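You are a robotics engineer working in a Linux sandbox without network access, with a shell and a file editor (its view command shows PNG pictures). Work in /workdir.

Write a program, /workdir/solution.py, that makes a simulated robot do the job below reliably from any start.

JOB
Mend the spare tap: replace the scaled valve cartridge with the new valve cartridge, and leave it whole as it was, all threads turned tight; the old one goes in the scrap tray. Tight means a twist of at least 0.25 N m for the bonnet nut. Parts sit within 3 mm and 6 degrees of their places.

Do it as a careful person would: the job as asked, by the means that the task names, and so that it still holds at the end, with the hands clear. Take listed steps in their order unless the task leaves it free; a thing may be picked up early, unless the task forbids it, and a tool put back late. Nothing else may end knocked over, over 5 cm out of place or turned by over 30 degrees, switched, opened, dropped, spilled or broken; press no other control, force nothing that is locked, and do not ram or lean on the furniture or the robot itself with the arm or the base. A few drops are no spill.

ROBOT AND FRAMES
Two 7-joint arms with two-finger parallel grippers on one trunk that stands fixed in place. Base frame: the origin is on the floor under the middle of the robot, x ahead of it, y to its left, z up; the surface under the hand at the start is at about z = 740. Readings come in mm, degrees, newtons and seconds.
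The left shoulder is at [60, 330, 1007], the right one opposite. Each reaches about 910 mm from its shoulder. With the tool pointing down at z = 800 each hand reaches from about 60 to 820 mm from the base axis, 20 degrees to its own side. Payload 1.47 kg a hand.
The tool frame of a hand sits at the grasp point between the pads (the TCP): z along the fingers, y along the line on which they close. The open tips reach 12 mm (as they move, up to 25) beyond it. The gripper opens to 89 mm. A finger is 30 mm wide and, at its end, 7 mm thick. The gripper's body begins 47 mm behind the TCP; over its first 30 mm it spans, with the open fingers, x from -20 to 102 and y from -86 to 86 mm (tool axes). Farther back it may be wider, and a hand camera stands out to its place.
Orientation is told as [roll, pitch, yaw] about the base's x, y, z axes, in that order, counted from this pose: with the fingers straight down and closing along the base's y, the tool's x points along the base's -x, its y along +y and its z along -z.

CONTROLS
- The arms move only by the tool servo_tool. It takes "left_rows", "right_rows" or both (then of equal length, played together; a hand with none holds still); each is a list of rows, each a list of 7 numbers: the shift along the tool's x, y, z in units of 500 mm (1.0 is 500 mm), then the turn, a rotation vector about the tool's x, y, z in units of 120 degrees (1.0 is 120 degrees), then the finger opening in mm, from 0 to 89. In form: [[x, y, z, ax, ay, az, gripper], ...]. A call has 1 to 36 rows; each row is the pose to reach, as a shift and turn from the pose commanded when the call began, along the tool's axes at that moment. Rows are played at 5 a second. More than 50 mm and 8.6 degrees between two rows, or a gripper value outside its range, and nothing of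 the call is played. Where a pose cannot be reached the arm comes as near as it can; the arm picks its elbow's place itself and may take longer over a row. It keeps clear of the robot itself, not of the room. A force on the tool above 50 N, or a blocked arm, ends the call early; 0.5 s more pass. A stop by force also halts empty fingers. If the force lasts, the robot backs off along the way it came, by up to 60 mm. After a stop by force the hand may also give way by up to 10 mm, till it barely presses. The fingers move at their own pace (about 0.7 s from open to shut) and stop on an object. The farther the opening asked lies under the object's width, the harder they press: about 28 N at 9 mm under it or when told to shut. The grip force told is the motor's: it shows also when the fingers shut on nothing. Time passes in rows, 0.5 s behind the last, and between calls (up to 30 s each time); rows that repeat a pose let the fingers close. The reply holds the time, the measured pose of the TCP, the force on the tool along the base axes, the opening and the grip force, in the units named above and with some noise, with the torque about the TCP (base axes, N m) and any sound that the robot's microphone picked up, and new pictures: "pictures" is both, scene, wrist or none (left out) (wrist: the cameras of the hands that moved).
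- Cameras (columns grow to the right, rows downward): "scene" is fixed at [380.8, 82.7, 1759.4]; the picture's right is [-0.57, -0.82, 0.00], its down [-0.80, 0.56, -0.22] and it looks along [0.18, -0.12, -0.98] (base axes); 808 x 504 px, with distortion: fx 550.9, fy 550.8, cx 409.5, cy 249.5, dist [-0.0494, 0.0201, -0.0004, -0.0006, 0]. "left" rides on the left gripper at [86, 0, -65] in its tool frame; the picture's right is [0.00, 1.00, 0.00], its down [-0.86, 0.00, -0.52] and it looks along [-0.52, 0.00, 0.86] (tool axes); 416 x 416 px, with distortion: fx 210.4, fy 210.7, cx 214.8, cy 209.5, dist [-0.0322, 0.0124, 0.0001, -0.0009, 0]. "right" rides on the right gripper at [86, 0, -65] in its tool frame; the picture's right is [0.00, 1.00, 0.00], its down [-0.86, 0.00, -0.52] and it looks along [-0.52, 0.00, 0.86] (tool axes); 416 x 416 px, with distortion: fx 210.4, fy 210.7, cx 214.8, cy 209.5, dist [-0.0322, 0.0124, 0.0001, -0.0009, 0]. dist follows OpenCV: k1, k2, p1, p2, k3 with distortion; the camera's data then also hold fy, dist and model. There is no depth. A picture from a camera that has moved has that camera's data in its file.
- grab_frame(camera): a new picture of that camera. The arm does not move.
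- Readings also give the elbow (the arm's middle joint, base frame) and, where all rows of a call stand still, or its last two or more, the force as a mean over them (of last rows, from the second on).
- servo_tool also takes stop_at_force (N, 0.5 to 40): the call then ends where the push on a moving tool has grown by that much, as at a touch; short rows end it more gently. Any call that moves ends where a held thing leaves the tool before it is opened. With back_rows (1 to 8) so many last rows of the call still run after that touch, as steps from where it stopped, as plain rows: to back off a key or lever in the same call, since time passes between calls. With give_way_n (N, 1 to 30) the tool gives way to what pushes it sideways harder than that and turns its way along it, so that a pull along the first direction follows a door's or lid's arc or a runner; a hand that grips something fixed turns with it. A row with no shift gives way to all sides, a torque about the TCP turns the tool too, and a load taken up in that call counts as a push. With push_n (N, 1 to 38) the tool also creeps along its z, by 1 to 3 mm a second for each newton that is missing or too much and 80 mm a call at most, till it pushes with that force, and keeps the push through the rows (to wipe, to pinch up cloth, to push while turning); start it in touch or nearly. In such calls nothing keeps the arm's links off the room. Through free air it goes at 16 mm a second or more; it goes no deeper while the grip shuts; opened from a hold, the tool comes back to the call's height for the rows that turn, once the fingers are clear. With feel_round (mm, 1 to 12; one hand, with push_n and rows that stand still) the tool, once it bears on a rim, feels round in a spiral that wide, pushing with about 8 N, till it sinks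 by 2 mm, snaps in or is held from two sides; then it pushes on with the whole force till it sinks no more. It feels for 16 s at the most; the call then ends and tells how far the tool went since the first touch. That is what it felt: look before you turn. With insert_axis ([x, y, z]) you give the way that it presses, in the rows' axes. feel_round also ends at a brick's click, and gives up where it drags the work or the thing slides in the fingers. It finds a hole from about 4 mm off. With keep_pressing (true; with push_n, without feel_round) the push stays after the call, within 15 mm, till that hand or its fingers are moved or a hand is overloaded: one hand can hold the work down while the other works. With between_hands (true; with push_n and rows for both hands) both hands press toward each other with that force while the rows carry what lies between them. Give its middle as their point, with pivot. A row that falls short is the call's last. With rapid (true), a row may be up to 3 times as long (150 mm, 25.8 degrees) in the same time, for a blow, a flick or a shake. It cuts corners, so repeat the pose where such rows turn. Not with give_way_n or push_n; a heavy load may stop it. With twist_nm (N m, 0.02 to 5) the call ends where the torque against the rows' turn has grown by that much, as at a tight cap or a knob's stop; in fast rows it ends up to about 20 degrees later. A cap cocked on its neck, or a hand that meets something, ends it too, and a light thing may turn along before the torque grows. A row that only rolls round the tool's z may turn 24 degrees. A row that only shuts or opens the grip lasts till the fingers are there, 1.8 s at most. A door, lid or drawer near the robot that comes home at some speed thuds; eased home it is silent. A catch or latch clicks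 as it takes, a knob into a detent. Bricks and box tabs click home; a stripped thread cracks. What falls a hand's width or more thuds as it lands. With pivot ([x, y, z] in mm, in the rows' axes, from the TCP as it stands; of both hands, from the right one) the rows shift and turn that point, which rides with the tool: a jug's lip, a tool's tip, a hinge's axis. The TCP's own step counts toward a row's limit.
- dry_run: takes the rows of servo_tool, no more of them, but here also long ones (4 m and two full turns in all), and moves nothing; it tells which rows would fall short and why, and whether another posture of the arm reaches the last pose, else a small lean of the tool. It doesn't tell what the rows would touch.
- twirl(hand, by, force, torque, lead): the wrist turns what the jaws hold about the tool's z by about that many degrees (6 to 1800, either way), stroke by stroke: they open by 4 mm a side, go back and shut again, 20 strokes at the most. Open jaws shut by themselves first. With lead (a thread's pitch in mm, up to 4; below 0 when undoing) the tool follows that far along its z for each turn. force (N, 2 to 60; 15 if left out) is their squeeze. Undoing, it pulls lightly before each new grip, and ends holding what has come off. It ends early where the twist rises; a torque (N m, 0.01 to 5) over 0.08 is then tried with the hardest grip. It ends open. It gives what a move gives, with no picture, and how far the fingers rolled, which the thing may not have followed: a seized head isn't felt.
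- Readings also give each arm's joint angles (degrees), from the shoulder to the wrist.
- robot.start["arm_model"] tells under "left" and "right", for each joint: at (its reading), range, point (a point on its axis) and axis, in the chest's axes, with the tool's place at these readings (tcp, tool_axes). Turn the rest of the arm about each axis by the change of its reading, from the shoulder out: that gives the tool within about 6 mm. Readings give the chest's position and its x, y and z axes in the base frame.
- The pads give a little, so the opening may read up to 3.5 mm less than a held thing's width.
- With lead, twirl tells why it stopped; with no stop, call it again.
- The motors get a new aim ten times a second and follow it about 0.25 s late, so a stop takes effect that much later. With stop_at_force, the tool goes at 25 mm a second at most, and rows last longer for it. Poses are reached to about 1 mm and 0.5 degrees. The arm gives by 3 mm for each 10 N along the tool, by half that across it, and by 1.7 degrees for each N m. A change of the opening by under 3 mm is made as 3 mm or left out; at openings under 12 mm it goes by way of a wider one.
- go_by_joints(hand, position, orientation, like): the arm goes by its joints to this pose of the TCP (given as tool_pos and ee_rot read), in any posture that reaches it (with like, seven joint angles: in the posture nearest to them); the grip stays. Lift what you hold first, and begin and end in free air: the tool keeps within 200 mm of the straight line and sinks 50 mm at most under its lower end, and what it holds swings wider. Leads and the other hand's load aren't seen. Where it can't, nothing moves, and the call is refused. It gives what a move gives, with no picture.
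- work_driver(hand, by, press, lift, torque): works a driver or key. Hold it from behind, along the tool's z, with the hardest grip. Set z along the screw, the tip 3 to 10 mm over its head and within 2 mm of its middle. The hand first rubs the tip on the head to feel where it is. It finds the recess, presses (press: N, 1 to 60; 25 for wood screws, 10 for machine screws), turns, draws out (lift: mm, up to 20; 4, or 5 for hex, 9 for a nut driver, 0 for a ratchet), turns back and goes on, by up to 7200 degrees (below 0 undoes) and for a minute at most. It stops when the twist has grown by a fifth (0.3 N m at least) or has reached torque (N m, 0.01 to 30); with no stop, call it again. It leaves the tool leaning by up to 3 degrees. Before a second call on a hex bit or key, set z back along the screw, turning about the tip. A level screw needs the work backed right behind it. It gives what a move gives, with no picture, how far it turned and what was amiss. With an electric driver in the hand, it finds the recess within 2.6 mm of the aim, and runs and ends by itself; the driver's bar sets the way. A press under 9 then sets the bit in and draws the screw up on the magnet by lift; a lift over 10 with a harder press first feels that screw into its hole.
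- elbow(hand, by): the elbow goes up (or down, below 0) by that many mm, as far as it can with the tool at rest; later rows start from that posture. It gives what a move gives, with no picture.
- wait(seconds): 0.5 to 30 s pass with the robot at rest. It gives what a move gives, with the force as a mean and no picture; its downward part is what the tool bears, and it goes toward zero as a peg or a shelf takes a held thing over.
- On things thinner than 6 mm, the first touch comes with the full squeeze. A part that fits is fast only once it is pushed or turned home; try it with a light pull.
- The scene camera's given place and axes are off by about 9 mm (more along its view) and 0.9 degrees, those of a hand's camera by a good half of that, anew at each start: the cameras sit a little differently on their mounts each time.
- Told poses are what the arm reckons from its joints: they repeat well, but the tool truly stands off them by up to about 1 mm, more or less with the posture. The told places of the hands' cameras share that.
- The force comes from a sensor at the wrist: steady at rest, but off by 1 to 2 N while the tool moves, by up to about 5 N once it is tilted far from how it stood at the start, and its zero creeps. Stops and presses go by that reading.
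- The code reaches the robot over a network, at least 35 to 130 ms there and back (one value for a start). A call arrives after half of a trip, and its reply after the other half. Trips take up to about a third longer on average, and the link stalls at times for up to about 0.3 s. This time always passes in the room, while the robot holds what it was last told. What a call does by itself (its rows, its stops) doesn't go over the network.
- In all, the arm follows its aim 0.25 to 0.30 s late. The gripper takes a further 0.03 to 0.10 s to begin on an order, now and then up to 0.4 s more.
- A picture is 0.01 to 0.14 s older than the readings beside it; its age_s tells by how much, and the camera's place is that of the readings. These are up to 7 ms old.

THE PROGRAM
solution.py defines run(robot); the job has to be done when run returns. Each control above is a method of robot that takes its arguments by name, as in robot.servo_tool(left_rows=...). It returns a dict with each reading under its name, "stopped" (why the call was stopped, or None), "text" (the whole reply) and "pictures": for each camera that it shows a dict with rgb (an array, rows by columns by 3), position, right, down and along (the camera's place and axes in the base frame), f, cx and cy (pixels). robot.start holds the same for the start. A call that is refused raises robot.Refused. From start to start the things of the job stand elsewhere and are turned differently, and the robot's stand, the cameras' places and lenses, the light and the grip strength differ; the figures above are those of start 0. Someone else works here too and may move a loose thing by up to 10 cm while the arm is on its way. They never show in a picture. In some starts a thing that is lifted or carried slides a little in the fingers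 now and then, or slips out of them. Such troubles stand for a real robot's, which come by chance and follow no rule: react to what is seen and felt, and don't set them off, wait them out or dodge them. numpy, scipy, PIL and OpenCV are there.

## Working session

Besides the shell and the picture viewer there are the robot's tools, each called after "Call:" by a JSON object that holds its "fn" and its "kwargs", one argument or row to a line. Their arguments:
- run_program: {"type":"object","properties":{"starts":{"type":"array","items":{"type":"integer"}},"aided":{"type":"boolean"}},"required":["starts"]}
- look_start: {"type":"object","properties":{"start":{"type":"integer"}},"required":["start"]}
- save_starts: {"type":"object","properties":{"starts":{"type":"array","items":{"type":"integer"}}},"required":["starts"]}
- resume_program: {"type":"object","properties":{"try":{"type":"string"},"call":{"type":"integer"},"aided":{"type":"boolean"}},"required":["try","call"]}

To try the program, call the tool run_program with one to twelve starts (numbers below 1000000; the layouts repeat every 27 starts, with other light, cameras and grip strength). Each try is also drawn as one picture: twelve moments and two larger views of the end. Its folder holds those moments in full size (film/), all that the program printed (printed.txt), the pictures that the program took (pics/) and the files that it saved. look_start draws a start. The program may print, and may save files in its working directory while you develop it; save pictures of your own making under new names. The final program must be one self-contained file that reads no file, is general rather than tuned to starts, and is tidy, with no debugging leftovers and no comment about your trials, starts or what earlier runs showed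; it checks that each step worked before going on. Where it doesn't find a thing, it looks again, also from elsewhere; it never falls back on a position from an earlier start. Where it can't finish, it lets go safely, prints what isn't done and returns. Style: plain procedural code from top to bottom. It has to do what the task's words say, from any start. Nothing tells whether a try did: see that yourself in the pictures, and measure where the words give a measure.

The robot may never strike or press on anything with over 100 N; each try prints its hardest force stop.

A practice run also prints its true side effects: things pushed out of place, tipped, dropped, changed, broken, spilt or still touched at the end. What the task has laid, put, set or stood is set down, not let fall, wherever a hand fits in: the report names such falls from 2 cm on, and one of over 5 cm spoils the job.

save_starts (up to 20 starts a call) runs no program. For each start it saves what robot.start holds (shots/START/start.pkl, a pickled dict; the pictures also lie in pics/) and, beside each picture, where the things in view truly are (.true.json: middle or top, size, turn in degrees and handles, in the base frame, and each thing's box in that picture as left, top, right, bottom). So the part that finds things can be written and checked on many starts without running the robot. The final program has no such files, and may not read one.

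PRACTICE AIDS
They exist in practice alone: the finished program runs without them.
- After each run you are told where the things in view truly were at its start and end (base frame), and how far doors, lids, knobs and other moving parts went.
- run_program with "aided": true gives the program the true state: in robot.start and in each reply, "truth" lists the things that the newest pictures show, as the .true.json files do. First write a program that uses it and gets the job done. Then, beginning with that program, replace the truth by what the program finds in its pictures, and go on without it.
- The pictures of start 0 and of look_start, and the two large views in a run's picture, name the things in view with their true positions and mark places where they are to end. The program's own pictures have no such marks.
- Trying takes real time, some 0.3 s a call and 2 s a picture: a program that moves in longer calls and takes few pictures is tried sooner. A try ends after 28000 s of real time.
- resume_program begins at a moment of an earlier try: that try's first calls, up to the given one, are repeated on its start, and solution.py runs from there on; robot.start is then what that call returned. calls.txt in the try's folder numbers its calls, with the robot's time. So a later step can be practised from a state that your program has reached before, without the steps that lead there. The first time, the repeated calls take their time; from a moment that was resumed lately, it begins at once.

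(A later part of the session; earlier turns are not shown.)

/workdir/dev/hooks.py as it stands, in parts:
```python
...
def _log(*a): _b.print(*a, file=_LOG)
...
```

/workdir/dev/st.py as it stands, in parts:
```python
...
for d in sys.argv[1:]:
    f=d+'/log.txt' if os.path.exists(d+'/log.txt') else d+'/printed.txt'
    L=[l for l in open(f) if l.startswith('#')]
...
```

View /tmp/m.png

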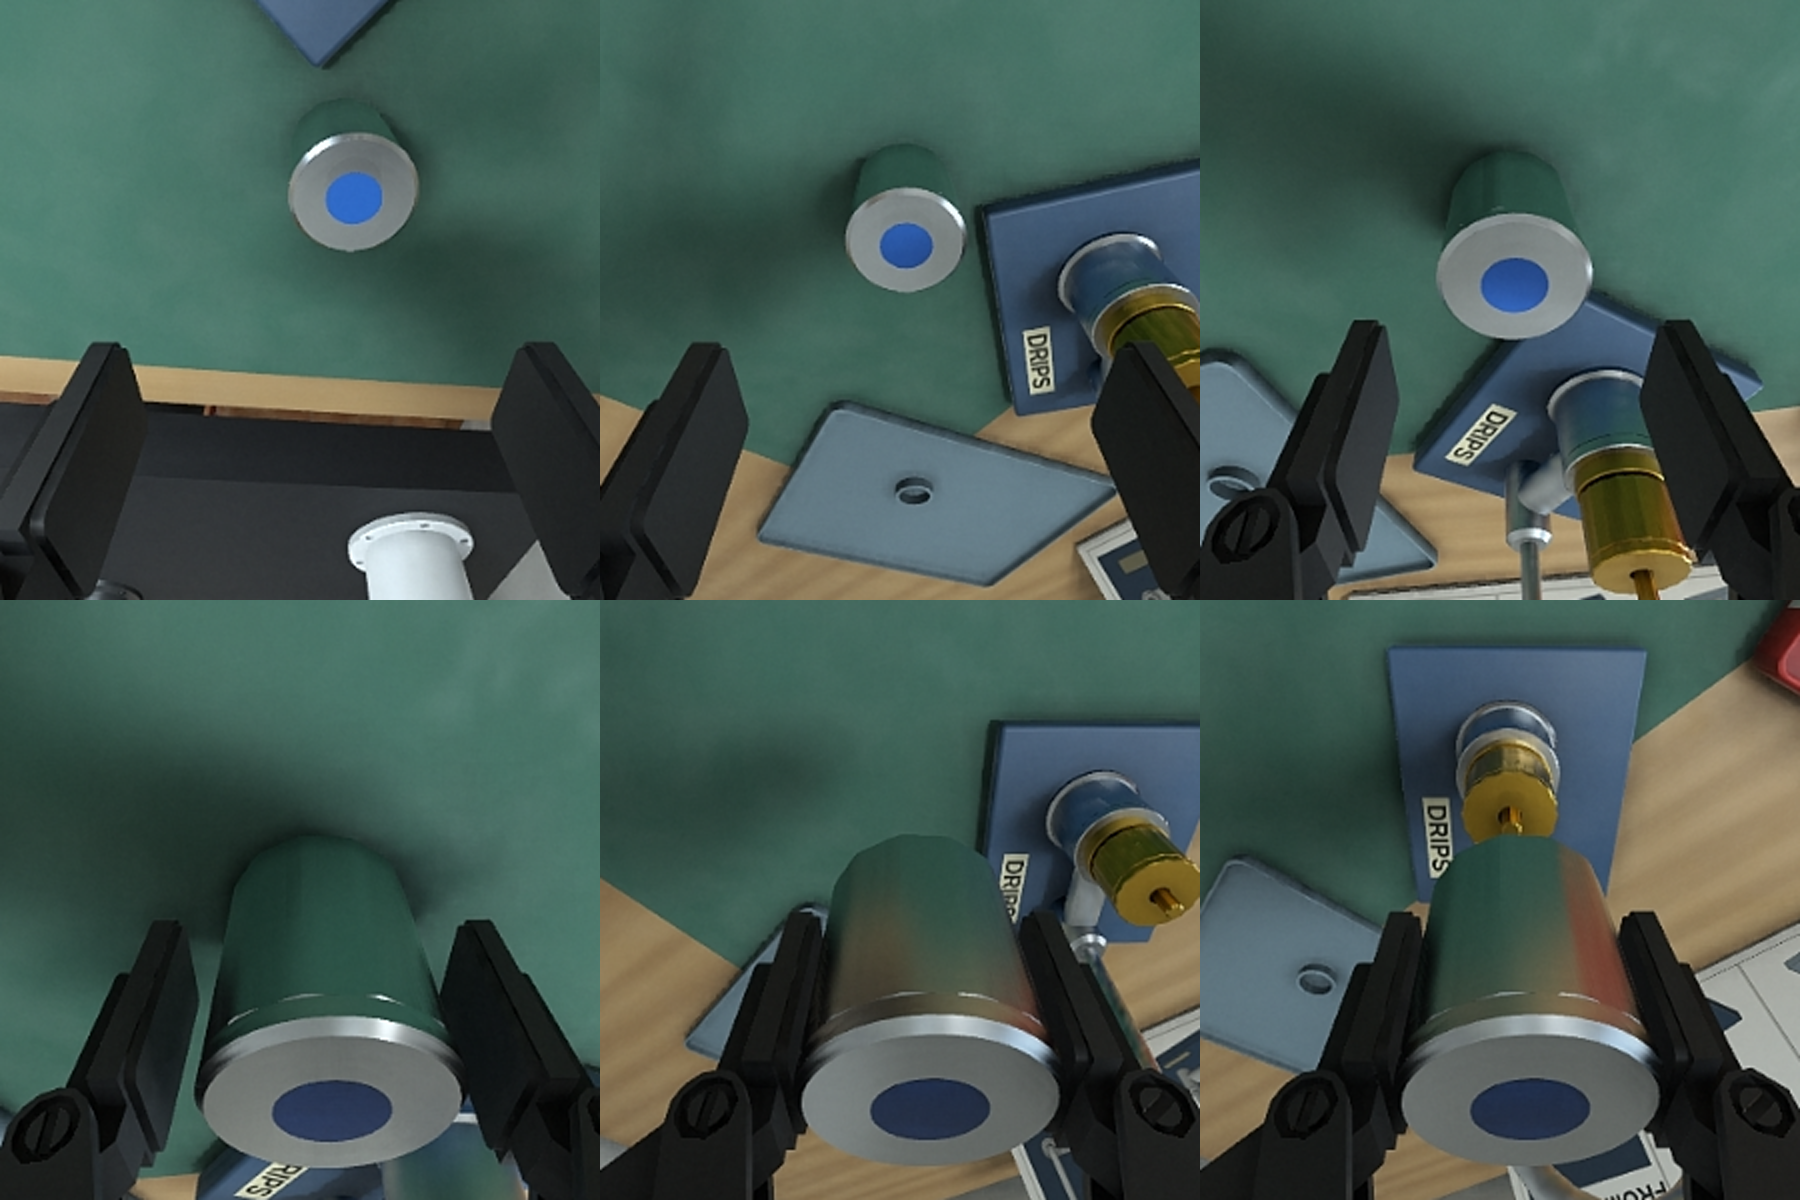

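View /workdir/runs/062_start401/film.png

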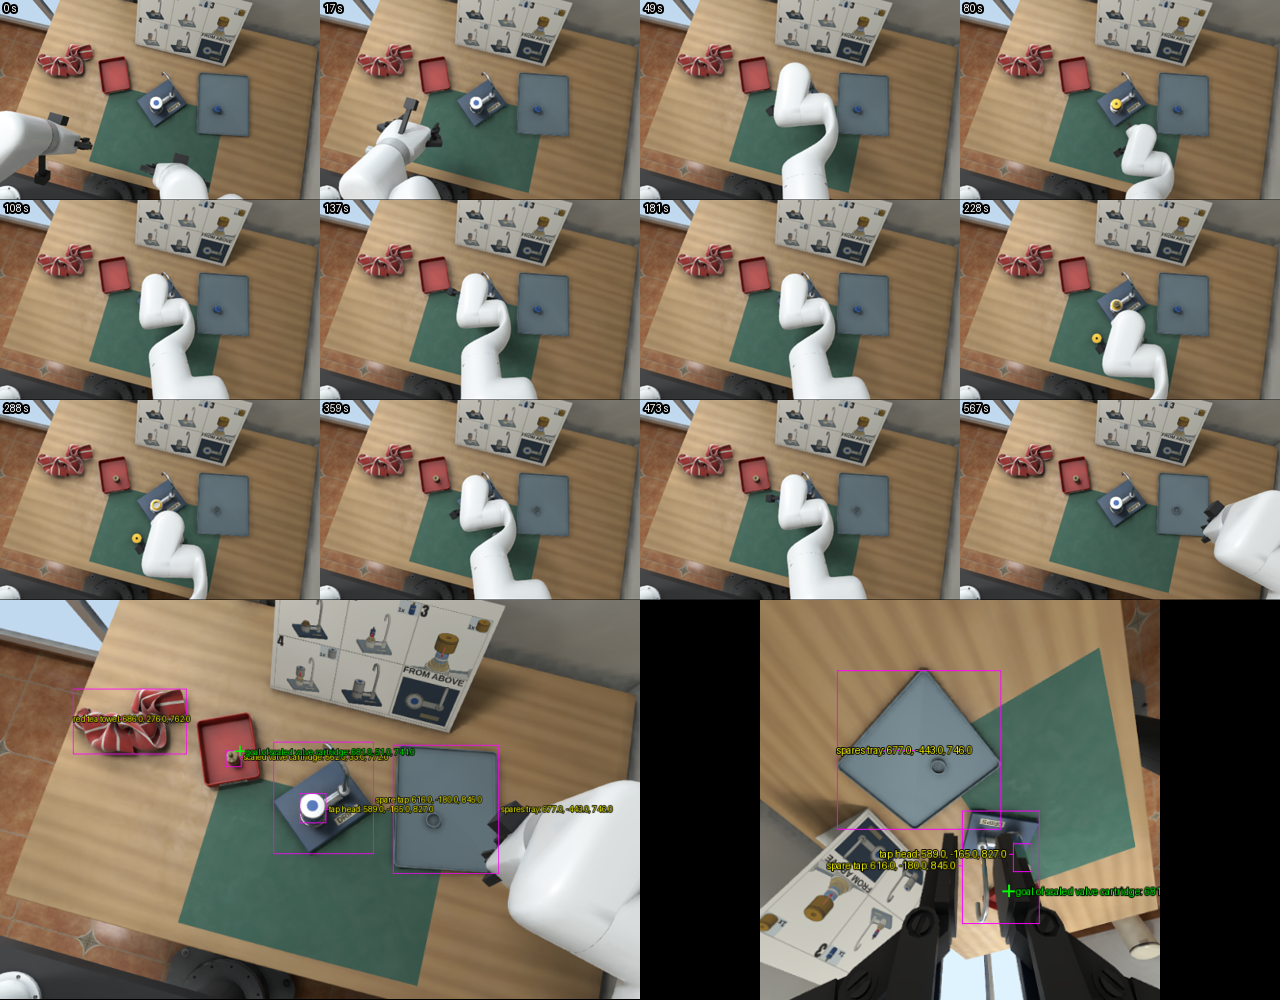

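Call:
{"fn": "run_program", "kwargs": {
  "starts": [409,410,411,412,413,414,415,416,417]
}}

```text
start 409: the program ran to its end; ended at 548 s after 303 calls; force stops 0; side effects: none; picture: runs/063_start409/film.png
truly, at the start (base frame, mm): spare tap middle [615.0, -29.0, 845.0], turned -75.0 degrees; new valve cartridge middle [594.0, -271.0, 772.0], turned 77.0 degrees; tap head middle [601.0, -2.0, 827.0], turned -75.0 degrees; scrap top [689.0, 193.0, 744.0], turned -114.0 degrees; spares tray middle [616.0, -307.0, 746.0], turned -103.0 degrees
truly, at the end (base frame, mm): spare tap middle [615.0, -29.0, 845.0], turned -75.0 degrees; bonnet nut middle [601.0, -2.0, 822.0], turned -71.0 degrees; tap head middle [601.0, -2.0, 827.0], turned -72.0 degrees; scaled valve cartridge middle [689.0, 187.0, 772.0], turned -161.0 degrees; scrap top [689.0, 193.0, 744.0], turned -114.0 degrees; red tea towel middle [636.0, 426.0, 762.0], its own corners [[676.0, 408.0, 741.0], [731.0, 338.0, 784.0], [576.0, 401.0, 741.0], [636.0, 543.0, 741.0]], 21% lying open; spares tray middle [616.0, -307.0, 746.0], turned -103.0 degrees; scrap tray middle [689.0, 193.0, 755.0], turned -114.0 degrees
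Done: find the tap, the scrap tray and the new cartridge.
Done: pull the tap head off.
Done: unscrew the bonnet nut.
Done: pull the old cartridge out.
Done: put the old cartridge in the scrap tray.
Done: put the new cartridge in.
Done: screw the bonnet nut on tight.
Done: press the tap head on.

start 410: the program ran to its end; ended at 561 s after 326 calls; force stops 0; side effects: none; picture: runs/063_start410/film.png
truly, at the start (base frame, mm): spare tap middle [575.0, -98.0, 845.0], turned -48.0 degrees; new valve cartridge middle [700.0, -325.0, 772.0], turned 90.0 degrees; tap head middle [550.0, -80.0, 827.0], turned -48.0 degrees; scrap top [765.0, 140.0, 744.0], turned -76.0 degrees
truly, at the end (base frame, mm): spare tap middle [575.0, -98.0, 845.0], turned -48.0 degrees; bonnet nut middle [550.0, -80.0, 822.0], turned -53.0 degrees; tap head middle [550.0, -80.0, 827.0], turned -48.0 degrees; scaled valve cartridge middle [756.0, 135.0, 756.0], turned 80.0 degrees; scrap top [765.0, 140.0, 744.0], turned -76.0 degrees; red tea towel middle [736.0, 376.0, 762.0], its own corners [[776.0, 358.0, 741.0], [831.0, 289.0, 784.0], [676.0, 351.0, 741.0], [736.0, 493.0, 741.0]], 21% lying open; spares tray middle [730.0, -355.0, 746.0], turned -90.0 degrees
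Done: find the tap, the scrap tray and the new cartridge.
Done: pull the tap head off.
Done: unscrew the bonnet nut.
Done: pull the old cartridge out.
Done: put the old cartridge in the scrap tray.
Done: put the new cartridge in.
Done: screw the bonnet nut on tight.
Done: press the tap head on.

start 411: the program ran to its end; ended at 551 s after 301 calls; force stops 0; side effects: none; picture: runs/063_start411/film.png
truly, at the start (base frame, mm): spare tap middle [706.0, -120.0, 845.0], turned -82.0 degrees; new valve cartridge middle [679.0, -362.0, 772.0], turned 91.0 degrees; tap head middle [695.0, -91.0, 827.0], turned -82.0 degrees; scrap top [710.0, 94.0, 744.0], turned -79.0 degrees; scrap tray middle [710.0, 94.0, 755.0], turned -79.0 degrees
truly, at the end (base frame, mm): spare tap middle [706.0, -120.0, 845.0], turned -82.0 degrees; bonnet nut middle [695.0, -91.0, 822.0], turned -75.0 degrees; tap head middle [695.0, -91.0, 827.0], turned -83.0 degrees; scaled valve cartridge middle [709.0, 92.0, 772.0], turned 160.0 degrees; scrap top [710.0, 94.0, 744.0], turned -79.0 degrees; spares tray middle [709.0, -392.0, 746.0], turned -89.0 degrees; red tea towel middle [736.0, 326.0, 762.0], its own corners [[776.0, 308.0, 741.0], [831.0, 239.0, 784.0], [676.0, 301.0, 741.0], [737.0, 443.0, 741.0]], 21% lying open
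Done: find the tap, the scrap tray and the new cartridge.
Done: pull the tap head off.
Done: unscrew the bonnet nut.
Done: pull the old cartridge out.
Done: put the old cartridge in the scrap tray.
Done: put the new cartridge in.
Done: screw the bonnet nut on tight.
Done: press the tap head on.

start 412: the program ran to its end; ended at 529 s after 311 calls; force stops 0; side effects: none; picture: runs/063_start412/film.png
truly, at the start (base frame, mm): spare tap middle [560.0, -165.0, 845.0], turned -91.0 degrees; new valve cartridge middle [635.0, -423.0, 772.0], turned 95.0 degrees; tap head middle [554.0, -135.0, 827.0], turned -91.0 degrees; scrap top [770.0, 70.0, 744.0], turned -83.0 degrees
truly, at the end (base frame, mm): spare tap middle [560.0, -165.0, 845.0], turned -91.0 degrees; tap head middle [553.0, -135.0, 827.0], turned -91.0 degrees; scaled valve cartridge middle [768.0, 71.0, 772.0], turned -25.0 degrees; scrap top [770.0, 70.0, 744.0], turned -83.0 degrees; spares tray middle [667.0, -450.0, 746.0], turned -85.0 degrees; red tea towel middle [686.0, 276.0, 762.0], its own corners [[726.0, 258.0, 741.0], [781.0, 189.0, 784.0], [626.0, 251.0, 741.0], [687.0, 393.0, 741.0]], 21% lying open
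Done: find the tap, the scrap tray and the new cartridge.
Done: pull the tap head off.
Done: unscrew the bonnet nut.
Done: pull the old cartridge out.
Done: put the old cartridge in the scrap tray.
Done: put the new cartridge in.
Done: screw the bonnet nut on tight.
Done: press the tap head on.

start 413: the program ran to its end; ended at 833 s after 426 calls; force stops 0; side effects: none; picture: runs/063_start413/film.png
truly, at the start (base frame, mm): spare tap middle [644.0, -148.0, 845.0], turned -106.0 degrees; new valve cartridge middle [697.0, -380.0, 772.0], turned 84.0 degrees; tap head middle [646.0, -118.0, 827.0], turned -106.0 degrees; scrap top [729.0, 77.0, 744.0], turned -114.0 degrees
truly, at the end (base frame, mm): spare tap middle [644.0, -148.0, 845.0], turned -106.0 degrees; bonnet nut middle [645.0, -118.0, 822.0], turned -162.0 degrees; tap head middle [645.0, -118.0, 827.0], turned 172.0 degrees; scaled valve cartridge middle [708.0, 86.0, 772.0], turned 159.0 degrees; scrap top [729.0, 77.0, 744.0], turned -114.0 degrees; spares tray middle [723.0, -413.0, 746.0], turned -96.0 degrees; red tea towel middle [736.0, 326.0, 762.0], its own corners [[776.0, 308.0, 741.0], [831.0, 239.0, 784.0], [676.0, 301.0, 741.0], [737.0, 443.0, 741.0]], 21% lying open
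Done: find the tap, the scrap tray and the new cartridge.
Setback: the tap head slipped out of the fingers.
Done: pull the tap head off.
Done: unscrew the bonnet nut.
Done: pull the old cartridge out.
Done: put the old cartridge in the scrap tray.
Done: put the new cartridge in.
Done: screw the bonnet nut on tight.
Setback: the tap head slipped out of the fingers.
Done: press the tap head on.

start 414: the program ran to its end; ended at 577 s after 330 calls; force stops 0; side effects: none; picture: runs/063_start414/film.png
truly, at the start (base frame, mm): spare tap middle [600.0, -39.0, 845.0], turned -140.0 degrees; new valve cartridge middle [629.0, -310.0, 772.0], turned 81.0 degrees; tap head middle [619.0, -15.0, 827.0], turned -140.0 degrees; scrap top [665.0, 151.0, 744.0], turned -87.0 degrees; spares tray middle [654.0, -344.0, 746.0], turned -99.0 degrees; scrap tray middle [665.0, 151.0, 755.0], turned -87.0 degrees
truly, at the end (base frame, mm): spare tap middle [600.0, -39.0, 845.0], turned -140.0 degrees; new valve cartridge middle [619.0, -14.0, 820.0], turned 80.0 degrees; bonnet nut middle [619.0, -15.0, 822.0], turned -122.0 degrees; tap head middle [619.0, -15.0, 827.0], turned -141.0 degrees; scaled valve cartridge middle [665.0, 150.0, 772.0], turned -158.0 degrees; scrap top [665.0, 151.0, 744.0], turned -87.0 degrees; red tea towel middle [686.0, 376.0, 762.0], its own corners [[726.0, 358.0, 741.0], [781.0, 289.0, 784.0], [626.0, 351.0, 741.0], [686.0, 493.0, 741.0]], 21% lying open; spares tray middle [654.0, -344.0, 746.0], turned -99.0 degrees
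Done: find the tap, the scrap tray and the new cartridge.
Done: pull the tap head off.
Done: unscrew the bonnet nut.
Done: pull the old cartridge out.
Done: put the old cartridge in the scrap tray.
Done: put the new cartridge in.
Done: screw the bonnet nut on tight.
Setback: the tap head is not where it was.
Done: press the tap head on.

start 415: the program ran to its end; ended at 475 s after 285 calls; force stops 0; side effects: none; picture: runs/063_start415/film.png
truly, at the start (base frame, mm): spare tap middle [685.0, -178.0, 845.0], turned -114.0 degrees; new valve cartridge middle [643.0, -401.0, 772.0], turned 84.0 degrees; tap head middle [691.0, -148.0, 827.0], turned -114.0 degrees; scrap top [614.0, 85.0, 744.0], turned -111.0 degrees; scrap tray middle [614.0, 85.0, 755.0], turned -111.0 degrees; spares tray middle [669.0, -434.0, 746.0], turned -96.0 degrees
truly, at the end (base frame, mm): spare tap middle [685.0, -178.0, 845.0], turned -114.0 degrees; tap head middle [691.0, -148.0, 827.0], turned -119.0 degrees; scaled valve cartridge middle [609.0, 86.0, 772.0], turned -142.0 degrees; scrap top [614.0, 85.0, 744.0], turned -111.0 degrees; spares tray middle [669.0, -434.0, 746.0], turned -96.0 degrees; red tea towel middle [686.0, 276.0, 762.0], its own corners [[726.0, 258.0, 741.0], [781.0, 189.0, 784.0], [626.0, 251.0, 741.0], [687.0, 393.0, 741.0]], 21% lying open
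Done: find the tap, the scrap tray and the new cartridge.
Done: pull the tap head off.
Done: unscrew the bonnet nut.
Done: pull the old cartridge out.
Done: put the old cartridge in the scrap tray.
Done: put the new cartridge in.
Done: screw the bonnet nut on tight.
Done: press the tap head on.

start 416: the program ran to its end; ended at 521 s after 305 calls; force stops 0; side effects: none; picture: runs/063_start416/film.png
truly, at the start (base frame, mm): spare tap middle [679.0, 31.0, 845.0], turned -109.0 degrees; new valve cartridge middle [727.0, -220.0, 772.0], turned 105.0 degrees; tap head middle [683.0, 61.0, 827.0], turned -109.0 degrees; scrap top [819.0, 284.0, 744.0], turned -88.0 degrees
truly, at the end (base frame, mm): spare tap middle [679.0, 31.0, 845.0], turned -109.0 degrees; new valve cartridge middle [683.0, 62.0, 820.0], turned 105.0 degrees; bonnet nut middle [683.0, 62.0, 822.0], turned -90.0 degrees; tap head middle [683.0, 62.0, 827.0], turned -110.0 degrees; scaled valve cartridge middle [818.0, 279.0, 772.0], turned -70.0 degrees; scrap top [819.0, 284.0, 744.0], turned -88.0 degrees; red tea towel middle [786.0, 476.0, 762.0], its own corners [[826.0, 458.0, 741.0], [881.0, 389.0, 784.0], [726.0, 451.0, 741.0], [786.0, 593.0, 741.0]], 21% lying open
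Done: find the tap, the scrap tray and the new cartridge.
Done: pull the tap head off.
Done: unscrew the bonnet nut.
Done: pull the old cartridge out.
Done: put the old cartridge in the scrap tray.
Done: put the new cartridge in.
Done: screw the bonnet nut on tight.
Done: press the tap head on.

start 417: the program ran to its end; ended at 568 s after 323 calls; force stops 0; side effects: none; picture: runs/063_start417/film.png
truly, at the start (base frame, mm): spare tap middle [647.0, -99.0, 845.0], turned -78.0 degrees; new valve cartridge middle [642.0, -350.0, 772.0], turned 87.0 degrees; tap head middle [635.0, -71.0, 827.0], turned -78.0 degrees; scrap top [694.0, 136.0, 744.0], turned -106.0 degrees; scrap tray middle [694.0, 136.0, 755.0], turned -106.0 degrees; red tea towel middle [686.0, 326.0, 762.0], its own corners [[726.0, 308.0, 741.0], [781.0, 239.0, 784.0], [626.0, 301.0, 741.0], [687.0, 443.0, 741.0]], 21% lying open
truly, at the end (base frame, mm): spare tap middle [647.0, -99.0, 845.0], turned -78.0 degrees; bonnet nut middle [635.0, -71.0, 822.0], turned -74.0 degrees; tap head middle [635.0, -71.0, 827.0], turned -77.0 degrees; scaled valve cartridge middle [697.0, 142.0, 772.0], turned 154.0 degrees; scrap top [694.0, 136.0, 744.0], turned -106.0 degrees; spares tray middle [671.0, -381.0, 746.0], turned -93.0 degrees; red tea towel middle [686.0, 326.0, 762.0], its own corners [[726.0, 308.0, 741.0], [781.0, 239.0, 784.0], [626.0, 301.0, 741.0], [687.0, 443.0, 741.0]], 21% lying open
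Done: find the tap, the scrap tray and the new cartridge.
Done: pull the tap head off.
Done: unscrew the bonnet nut.
Done: pull the old cartridge out.
Done: put the old cartridge in the scrap tray.
Done: put the new cartridge in.
Done: screw the bonnet nut on tight.
Setback: the tap head is not where it was.
Done: press the tap head on.
```

Call:
{"fn": "run_program", "kwargs": {
  "starts": [418,419,420,421,422,423,424,425,426]
}}

```text
start 418: the program ran to its end; ended at 560 s after 325 calls; force stops 0; side effects: none; picture: runs/064_start418/film.png
truly, at the start (base frame, mm): spare tap middle [602.0, -74.0, 845.0], turned -95.0 degrees; new valve cartridge middle [677.0, -303.0, 772.0], turned 89.0 degrees; tap head middle [598.0, -44.0, 827.0], turned -95.0 degrees; scrap top [676.0, 165.0, 744.0], turned -65.0 degrees; spares tray middle [706.0, -334.0, 746.0], turned -91.0 degrees
truly, at the end (base frame, mm): spare tap middle [602.0, -74.0, 845.0], turned -95.0 degrees; new valve cartridge middle [598.0, -43.0, 820.0], turned 94.0 degrees; bonnet nut middle [598.0, -44.0, 822.0], turned -82.0 degrees; tap head middle [598.0, -44.0, 827.0], turned -102.0 degrees; scaled valve cartridge middle [676.0, 166.0, 772.0], turned 127.0 degrees; scrap top [676.0, 165.0, 744.0], turned -65.0 degrees; red tea towel middle [736.0, 376.0, 762.0], its own corners [[776.0, 358.0, 741.0], [831.0, 289.0, 784.0], [676.0, 351.0, 741.0], [736.0, 493.0, 741.0]], 21% lying open; spares tray middle [705.0, -334.0, 746.0], turned -91.0 degrees
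Done: find the tap, the scrap tray and the new cartridge.
Done: pull the tap head off.
Done: unscrew the bonnet nut.
Done: pull the old cartridge out.
Done: put the old cartridge in the scrap tray.
Done: put the new cartridge in.
Setback: the bonnet nut slipped out of the fingers.
Done: screw the bonnet nut on tight.
Done: press the tap head on.

start 419: the program ran to its end; ended at 549 s after 320 calls; force stops 0; side effects: none; picture: runs/064_start419/film.png
truly, at the start (base frame, mm): spare tap middle [672.0, -69.0, 845.0], turned -62.0 degrees; new valve cartridge middle [748.0, -316.0, 772.0], turned 83.0 degrees; tap head middle [653.0, -45.0, 827.0], turned -62.0 degrees; scrap top [773.0, 141.0, 744.0], turned -67.0 degrees; scrap tray middle [773.0, 141.0, 755.0], turned -67.0 degrees
truly, at the end (base frame, mm): spare tap middle [672.0, -69.0, 845.0], turned -62.0 degrees; tap head middle [653.0, -45.0, 827.0], turned -59.0 degrees; scaled valve cartridge middle [771.0, 141.0, 772.0], turned -27.0 degrees; scrap top [773.0, 141.0, 744.0], turned -67.0 degrees; red tea towel middle [786.0, 375.0, 762.0], its own corners [[827.0, 357.0, 741.0], [881.0, 288.0, 784.0], [726.0, 351.0, 741.0], [787.0, 492.0, 741.0]], 21% lying open; spares tray middle [774.0, -349.0, 746.0], turned -97.0 degrees
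Done: find the tap, the scrap tray and the new cartridge.
Done: pull the tap head off.
Done: unscrew the bonnet nut.
Done: pull the old cartridge out.
Done: put the old cartridge in the scrap tray.
Done: put the new cartridge in.
Done: screw the bonnet nut on tight.
Done: press the tap head on.

start 420: the program ran to its end; ended at 582 s after 330 calls; force stops 0; side effects: none; picture: runs/064_start420/film.png
truly, at the start (base frame, mm): spare tap middle [588.0, -37.0, 845.0], turned -89.0 degrees; new valve cartridge middle [680.0, -254.0, 772.0], turned 81.0 degrees; tap head middle [581.0, -7.0, 827.0], turned -89.0 degrees; scrap top [725.0, 231.0, 744.0], turned -79.0 degrees; spares tray middle [705.0, -288.0, 746.0], turned -99.0 degrees
truly, at the end (base frame, mm): spare tap middle [588.0, -37.0, 845.0], turned -89.0 degrees; tap head middle [581.0, -7.0, 827.0], turned -88.0 degrees; scaled valve cartridge middle [724.0, 231.0, 772.0], turned -158.0 degrees; scrap top [725.0, 231.0, 744.0], turned -79.0 degrees; red tea towel middle [736.0, 426.0, 762.0], its own corners [[776.0, 408.0, 741.0], [831.0, 339.0, 784.0], [676.0, 401.0, 741.0], [736.0, 543.0, 741.0]], 21% lying open; spares tray middle [705.0, -288.0, 746.0], turned -99.0 degrees; scrap tray middle [725.0, 231.0, 755.0], turned -79.0 degrees
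Done: find the tap, the scrap tray and the new cartridge.
Done: pull the tap head off.
Setback: the bonnet nut slipped out of the fingers.
Done: unscrew the bonnet nut.
Done: pull the old cartridge out.
Done: put the old cartridge in the scrap tray.
Done: put the new cartridge in.
Done: screw the bonnet nut on tight.
Done: press the tap head on.

start 421: the program ran to its end; ended at 591 s after 329 calls; force stops 0; side effects: none; picture: runs/064_start421/film.png
truly, at the start (base frame, mm): spare tap middle [644.0, 16.0, 845.0], turned -95.0 degrees; new valve cartridge middle [596.0, -271.0, 772.0], turned 76.0 degrees; tap head middle [640.0, 46.0, 827.0], turned -95.0 degrees; scrap top [661.0, 206.0, 744.0], turned -98.0 degrees; scrap tray middle [661.0, 206.0, 755.0], turned -98.0 degrees; red tea towel middle [636.0, 426.0, 762.0], its own corners [[676.0, 408.0, 741.0], [731.0, 338.0, 784.0], [576.0, 401.0, 741.0], [636.0, 543.0, 741.0]], 21% lying open
truly, at the end (base frame, mm): spare tap middle [643.0, 16.0, 845.0], turned -95.0 degrees; bonnet nut middle [639.0, 46.0, 822.0], turned -78.0 degrees; tap head middle [639.0, 46.0, 827.0], turned -95.0 degrees; scaled valve cartridge middle [662.0, 206.0, 772.0], turned 180.0 degrees; scrap top [661.0, 206.0, 744.0], turned -98.0 degrees; red tea towel middle [636.0, 426.0, 762.0], its own corners [[676.0, 408.0, 741.0], [731.0, 338.0, 784.0], [576.0, 401.0, 741.0], [636.0, 543.0, 741.0]], 21% lying open; spares tray middle [618.0, -308.0, 746.0], turned -104.0 degrees; scrap tray middle [661.0, 206.0, 755.0], turned -98.0 degrees
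Done: find the tap, the scrap tray and the new cartridge.
Done: pull the tap head off.
Setback: the bonnet nut slipped out of the fingers.
Done: unscrew the bonnet nut.
Done: pull the old cartridge out.
Done: put the old cartridge in the scrap tray.
Done: put the new cartridge in.
Done: screw the bonnet nut on tight.
Done: press the tap head on.

start 422: the program ran to its end; ended at 526 s after 306 calls; force stops 0; side effects: none; picture: runs/064_start422/film.png
truly, at the start (base frame, mm): spare tap middle [680.0, -44.0, 845.0], turned -104.0 degrees; new valve cartridge middle [644.0, -308.0, 772.0], turned 93.0 degrees; tap head middle [681.0, -13.0, 827.0], turned -104.0 degrees; scrap top [610.0, 163.0, 744.0], turned -116.0 degrees; scrap tray middle [610.0, 163.0, 755.0], turned -116.0 degrees
truly, at the end (base frame, mm): spare tap middle [680.0, -44.0, 845.0], turned -104.0 degrees; bonnet nut middle [681.0, -13.0, 822.0], turned -68.0 degrees; tap head middle [681.0, -13.0, 827.0], turned -99.0 degrees; scaled valve cartridge middle [611.0, 156.0, 772.0], turned 153.0 degrees; scrap top [610.0, 163.0, 744.0], turned -116.0 degrees; red tea towel middle [686.0, 376.0, 762.0], its own corners [[726.0, 358.0, 741.0], [781.0, 289.0, 784.0], [626.0, 351.0, 741.0], [686.0, 493.0, 741.0]], 21% lying open; spares tray middle [675.0, -336.0, 746.0], turned -87.0 degrees
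Done: find the tap, the scrap tray and the new cartridge.
Done: pull the tap head off.
Done: unscrew the bonnet nut.
Done: pull the old cartridge out.
Done: put the old cartridge in the scrap tray.
Done: put the new cartridge in.
Done: screw the bonnet nut on tight.
Done: press the tap head on.

start 423: the program ran to its end; ended at 583 s after 332 calls; force stops 0; side effects: none; picture: runs/064_start423/film.png
truly, at the start (base frame, mm): spare tap middle [621.0, -177.0, 845.0], turned -74.0 degrees; new valve cartridge middle [700.0, -375.0, 772.0], turned 90.0 degrees; tap head middle [607.0, -150.0, 827.0], turned -74.0 degrees; scrap top [714.0, 107.0, 744.0], turned -82.0 degrees; spares tray middle [730.0, -405.0, 746.0], turned -90.0 degrees
truly, at the end (base frame, mm): spare tap middle [621.0, -177.0, 845.0], turned -74.0 degrees; bonnet nut middle [607.0, -150.0, 822.0], turned -74.0 degrees; tap head middle [607.0, -150.0, 827.0], turned -72.0 degrees; scaled valve cartridge middle [713.0, 108.0, 772.0], turned 149.0 degrees; scrap top [714.0, 107.0, 744.0], turned -82.0 degrees; spares tray middle [730.0, -405.0, 746.0], turned -90.0 degrees; red tea towel middle [736.0, 326.0, 762.0], its own corners [[776.0, 308.0, 741.0], [831.0, 239.0, 784.0], [676.0, 301.0, 741.0], [737.0, 443.0, 741.0]], 21% lying open
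Done: find the tap, the scrap tray and the new cartridge.
Setback: the tap head slipped out of the fingers.
Done: pull the tap head off.
Setback: the bonnet nut slipped out of the fingers.
Done: unscrew the bonnet nut.
Done: pull the old cartridge out.
Done: put the old cartridge in the scrap tray.
Done: put the new cartridge in.
Done: screw the bonnet nut on tight.
Done: press the tap head on.

start 424: the program ran to its end; ended at 571 s after 321 calls; force stops 0; side effects: none; picture: runs/064_start424/film.png
truly, at the start (base frame, mm): spare tap middle [585.0, -4.0, 845.0], turned -102.0 degrees; new valve cartridge middle [673.0, -280.0, 772.0], turned 95.0 degrees; tap head middle [585.0, 26.0, 827.0], turned -102.0 degrees; scrap top [747.0, 208.0, 744.0], turned -118.0 degrees
truly, at the end (base frame, mm): spare tap middle [585.0, -4.0, 845.0], turned -102.0 degrees; bonnet nut middle [585.0, 26.0, 822.0], turned -8.0 degrees; tap head middle [585.0, 26.0, 827.0], turned -102.0 degrees; scaled valve cartridge middle [746.0, 204.0, 772.0], turned 170.0 degrees; scrap top [747.0, 208.0, 744.0], turned -118.0 degrees; red tea towel middle [736.0, 425.0, 762.0], its own corners [[777.0, 407.0, 741.0], [831.0, 338.0, 784.0], [676.0, 401.0, 741.0], [737.0, 542.0, 741.0]], 21% lying open; spares tray middle [706.0, -307.0, 746.0], turned -85.0 degrees
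Done: find the tap, the scrap tray and the new cartridge.
Done: pull the tap head off.
Done: unscrew the bonnet nut.
Done: pull the old cartridge out.
Done: put the old cartridge in the scrap tray.
Done: put the new cartridge in.
Done: screw the bonnet nut on tight.
Done: press the tap head on.

start 425: the program ran to its end; ended at 617 s after 334 calls; force stops 0; side effects: none; picture: runs/064_start425/film.png
truly, at the start (base frame, mm): spare tap middle [601.0, 73.0, 845.0], turned -92.0 degrees; new valve cartridge middle [634.0, -224.0, 772.0], turned 78.0 degrees; tap head middle [596.0, 103.0, 827.0], turned -92.0 degrees; scrap top [617.0, 268.0, 744.0], turned -78.0 degrees; scrap tray middle [617.0, 268.0, 755.0], turned -78.0 degrees
truly, at the end (base frame, mm): spare tap middle [601.0, 73.0, 845.0], turned -92.0 degrees; bonnet nut middle [596.0, 103.0, 822.0], turned -53.0 degrees; tap head middle [596.0, 103.0, 827.0], turned -91.0 degrees; scaled valve cartridge middle [616.0, 269.0, 772.0], turned 174.0 degrees; scrap top [617.0, 268.0, 744.0], turned -78.0 degrees; red tea towel middle [686.0, 476.0, 762.0], its own corners [[726.0, 458.0, 741.0], [781.0, 389.0, 784.0], [626.0, 451.0, 741.0], [686.0, 593.0, 741.0]], 21% lying open; scrap tray middle [617.0, 268.0, 755.0], turned -78.0 degrees; spares tray middle [657.0, -259.0, 746.0], turned -102.0 degrees
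Done: find the tap, the scrap tray and the new cartridge.
Done: pull the tap head off.
Done: unscrew the bonnet nut.
Done: pull the old cartridge out.
Done: put the old cartridge in the scrap tray.
Done: put the new cartridge in.
Setback: the bonnet nut is not where it was.
Done: screw the bonnet nut on tight.
Done: press the tap head on.

start 426: the program ran to its end; ended at 551 s after 323 calls; force stops 0; side effects: none; picture: runs/064_start426/film.png
truly, at the start (base frame, mm): spare tap middle [626.0, -120.0, 845.0], turned -103.0 degrees; new valve cartridge middle [624.0, -375.0, 772.0], turned 91.0 degrees; tap head middle [626.0, -90.0, 827.0], turned -103.0 degrees; scrap top [671.0, 79.0, 744.0], turned -78.0 degrees; scrap tray middle [671.0, 79.0, 755.0], turned -78.0 degrees; red tea towel middle [686.0, 326.0, 762.0], its own corners [[726.0, 308.0, 741.0], [781.0, 239.0, 784.0], [626.0, 301.0, 741.0], [687.0, 443.0, 741.0]], 21% lying open; spares tray middle [654.0, -404.0, 746.0], turned -89.0 degrees
truly, at the end (base frame, mm): spare tap middle [626.0, -120.0, 845.0], turned -103.0 degrees; new valve cartridge middle [626.0, -90.0, 820.0], turned 91.0 degrees; bonnet nut middle [626.0, -89.0, 822.0], turned -66.0 degrees; tap head middle [626.0, -89.0, 827.0], turned -105.0 degrees; scaled valve cartridge middle [671.0, 77.0, 772.0], turned -173.0 degrees; scrap top [671.0, 79.0, 744.0], turned -78.0 degrees; spares tray middle [653.0, -404.0, 746.0], turned -89.0 degrees; red tea towel middle [686.0, 326.0, 762.0], its own corners [[726.0, 308.0, 741.0], [781.0, 239.0, 784.0], [626.0, 301.0, 741.0], [687.0, 443.0, 741.0]], 21% lying open
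Done: find the tap, the scrap tray and the new cartridge.
Done: pull the tap head off.
Done: unscrew the bonnet nut.
Done: pull the old cartridge out.
Done: put the old cartridge in the scrap tray.
Done: put the new cartridge in.
Done: screw the bonnet nut on tight.
Setback: the tap head is not where it was.
Done: press the tap head on.
```

```bash
cd /workdir; cmp solution.py runs/064_start426/solution.py && cmp solution.py runs/062_start400/solution.py && cmp solution.py dev/final_v3.py && echo same; grep -c "hook\|_log(" solution.py
echo "--- last twist readings (N m about z) while tightening, logged runs of the same code"
for d in runs/059_* runs/061_*; do echo -n "$d: "; grep "screw_tight/nudge" $d/log.txt | tail -4 | sed 's/.*|M //; s/ |w.*//' | awk '{printf "%s ", $3}'; echo; done
echo "--- setbacks in the 27 final tries"; grep -H "Setback\|Stopped\|While" runs/06[234]_*/printed.txt | sed 's#runs/##; s#/printed.txt##'
echo "--- steps done"; for d in runs/06[234]_*; do grep -c "^Done" $d/printed.txt; done | sort | uniq -c
```

```text
same
0
--- last twist readings (N m about z) while tightening, logged runs of the same code
runs/059_start1006: 0.41 0.45 0.4 0.51 
runs/059_start1025: 0.43 0.45 0.51 0.59 
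runs/059_start1026: 0.55 0.34 0.66 0.53 
runs/059_start327: 0.46 0.47 0.42 0.47 
runs/061_start1001: 0.31 0.54 0.66 0.47 
runs/061_start1014: 0.57 0.5 0.5 0.5 
runs/061_start1026: 0.36 0.36 0.33 0.57 
--- setbacks in the 27 final tries
062_start401:Setback: the tap head is not where it was.
062_start404:Setback: the tap head is not where it was.
062_start408:Setback: the bonnet nut is not where it was.
063_start413:Setback: the tap head slipped out of the fingers.
063_start413:Setback: the tap head slipped out of the fingers.
063_start414:Setback: the tap head is not where it was.
063_start417:Setback: the tap head is not where it was.
064_start418:Setback: the bonnet nut slipped out of the fingers.
064_start420:Setback: the bonnet nut slipped out of the fingers.
064_start421:Setback: the bonnet nut slipped out of the fingers.
064_start423:Setback: the tap head slipped out of the fingers.
064_start423:Setback: the bonnet nut slipped out of the fingers.
064_start425:Setback: the bonnet nut is not where it was.
064_start426:Setback: the tap head is not where it was.
--- steps done
     27 8
```

View /workdir/runs/064_start423/film.png

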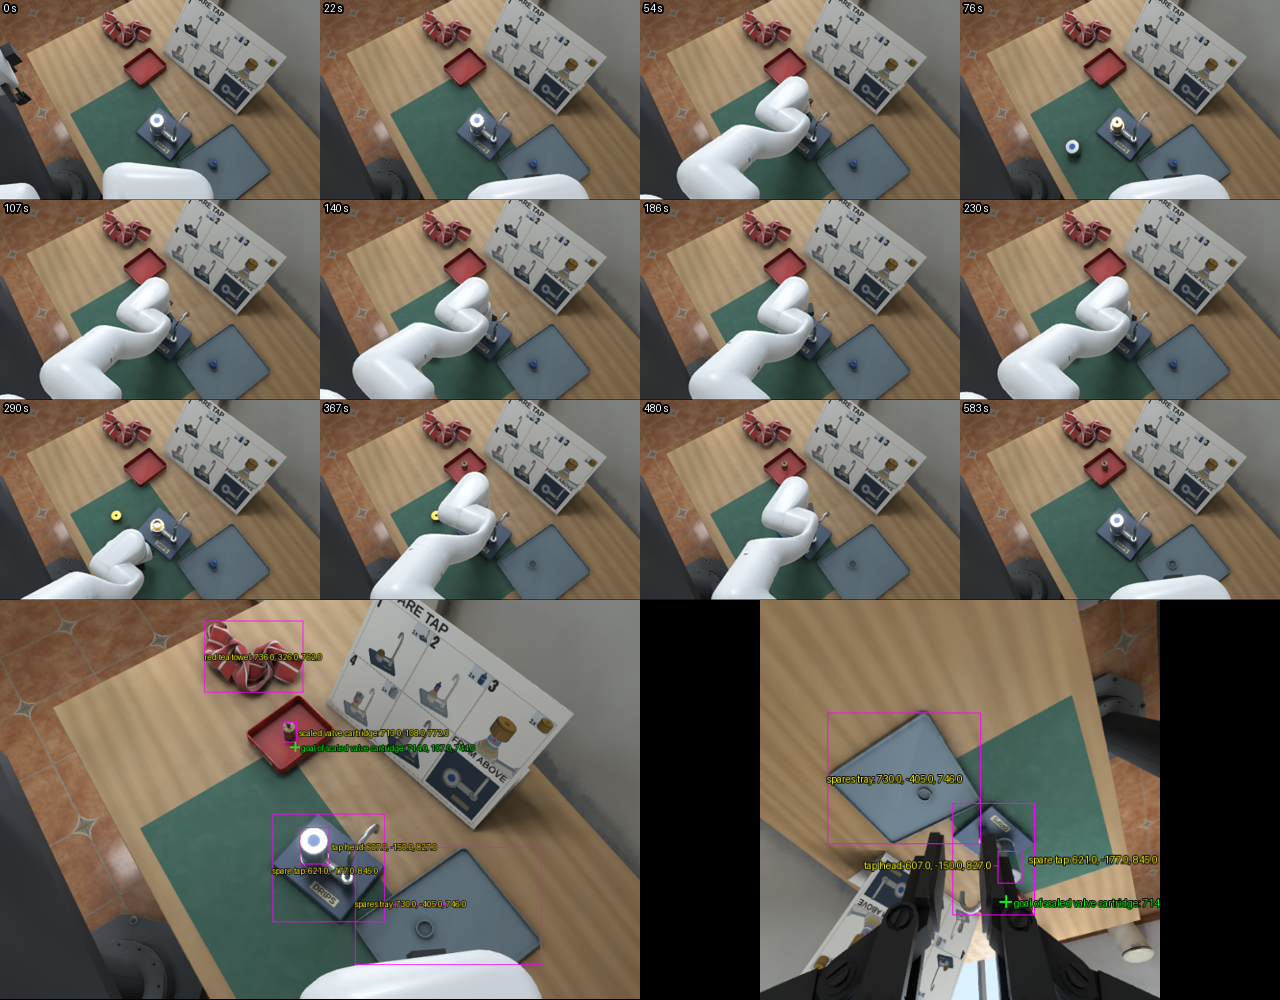

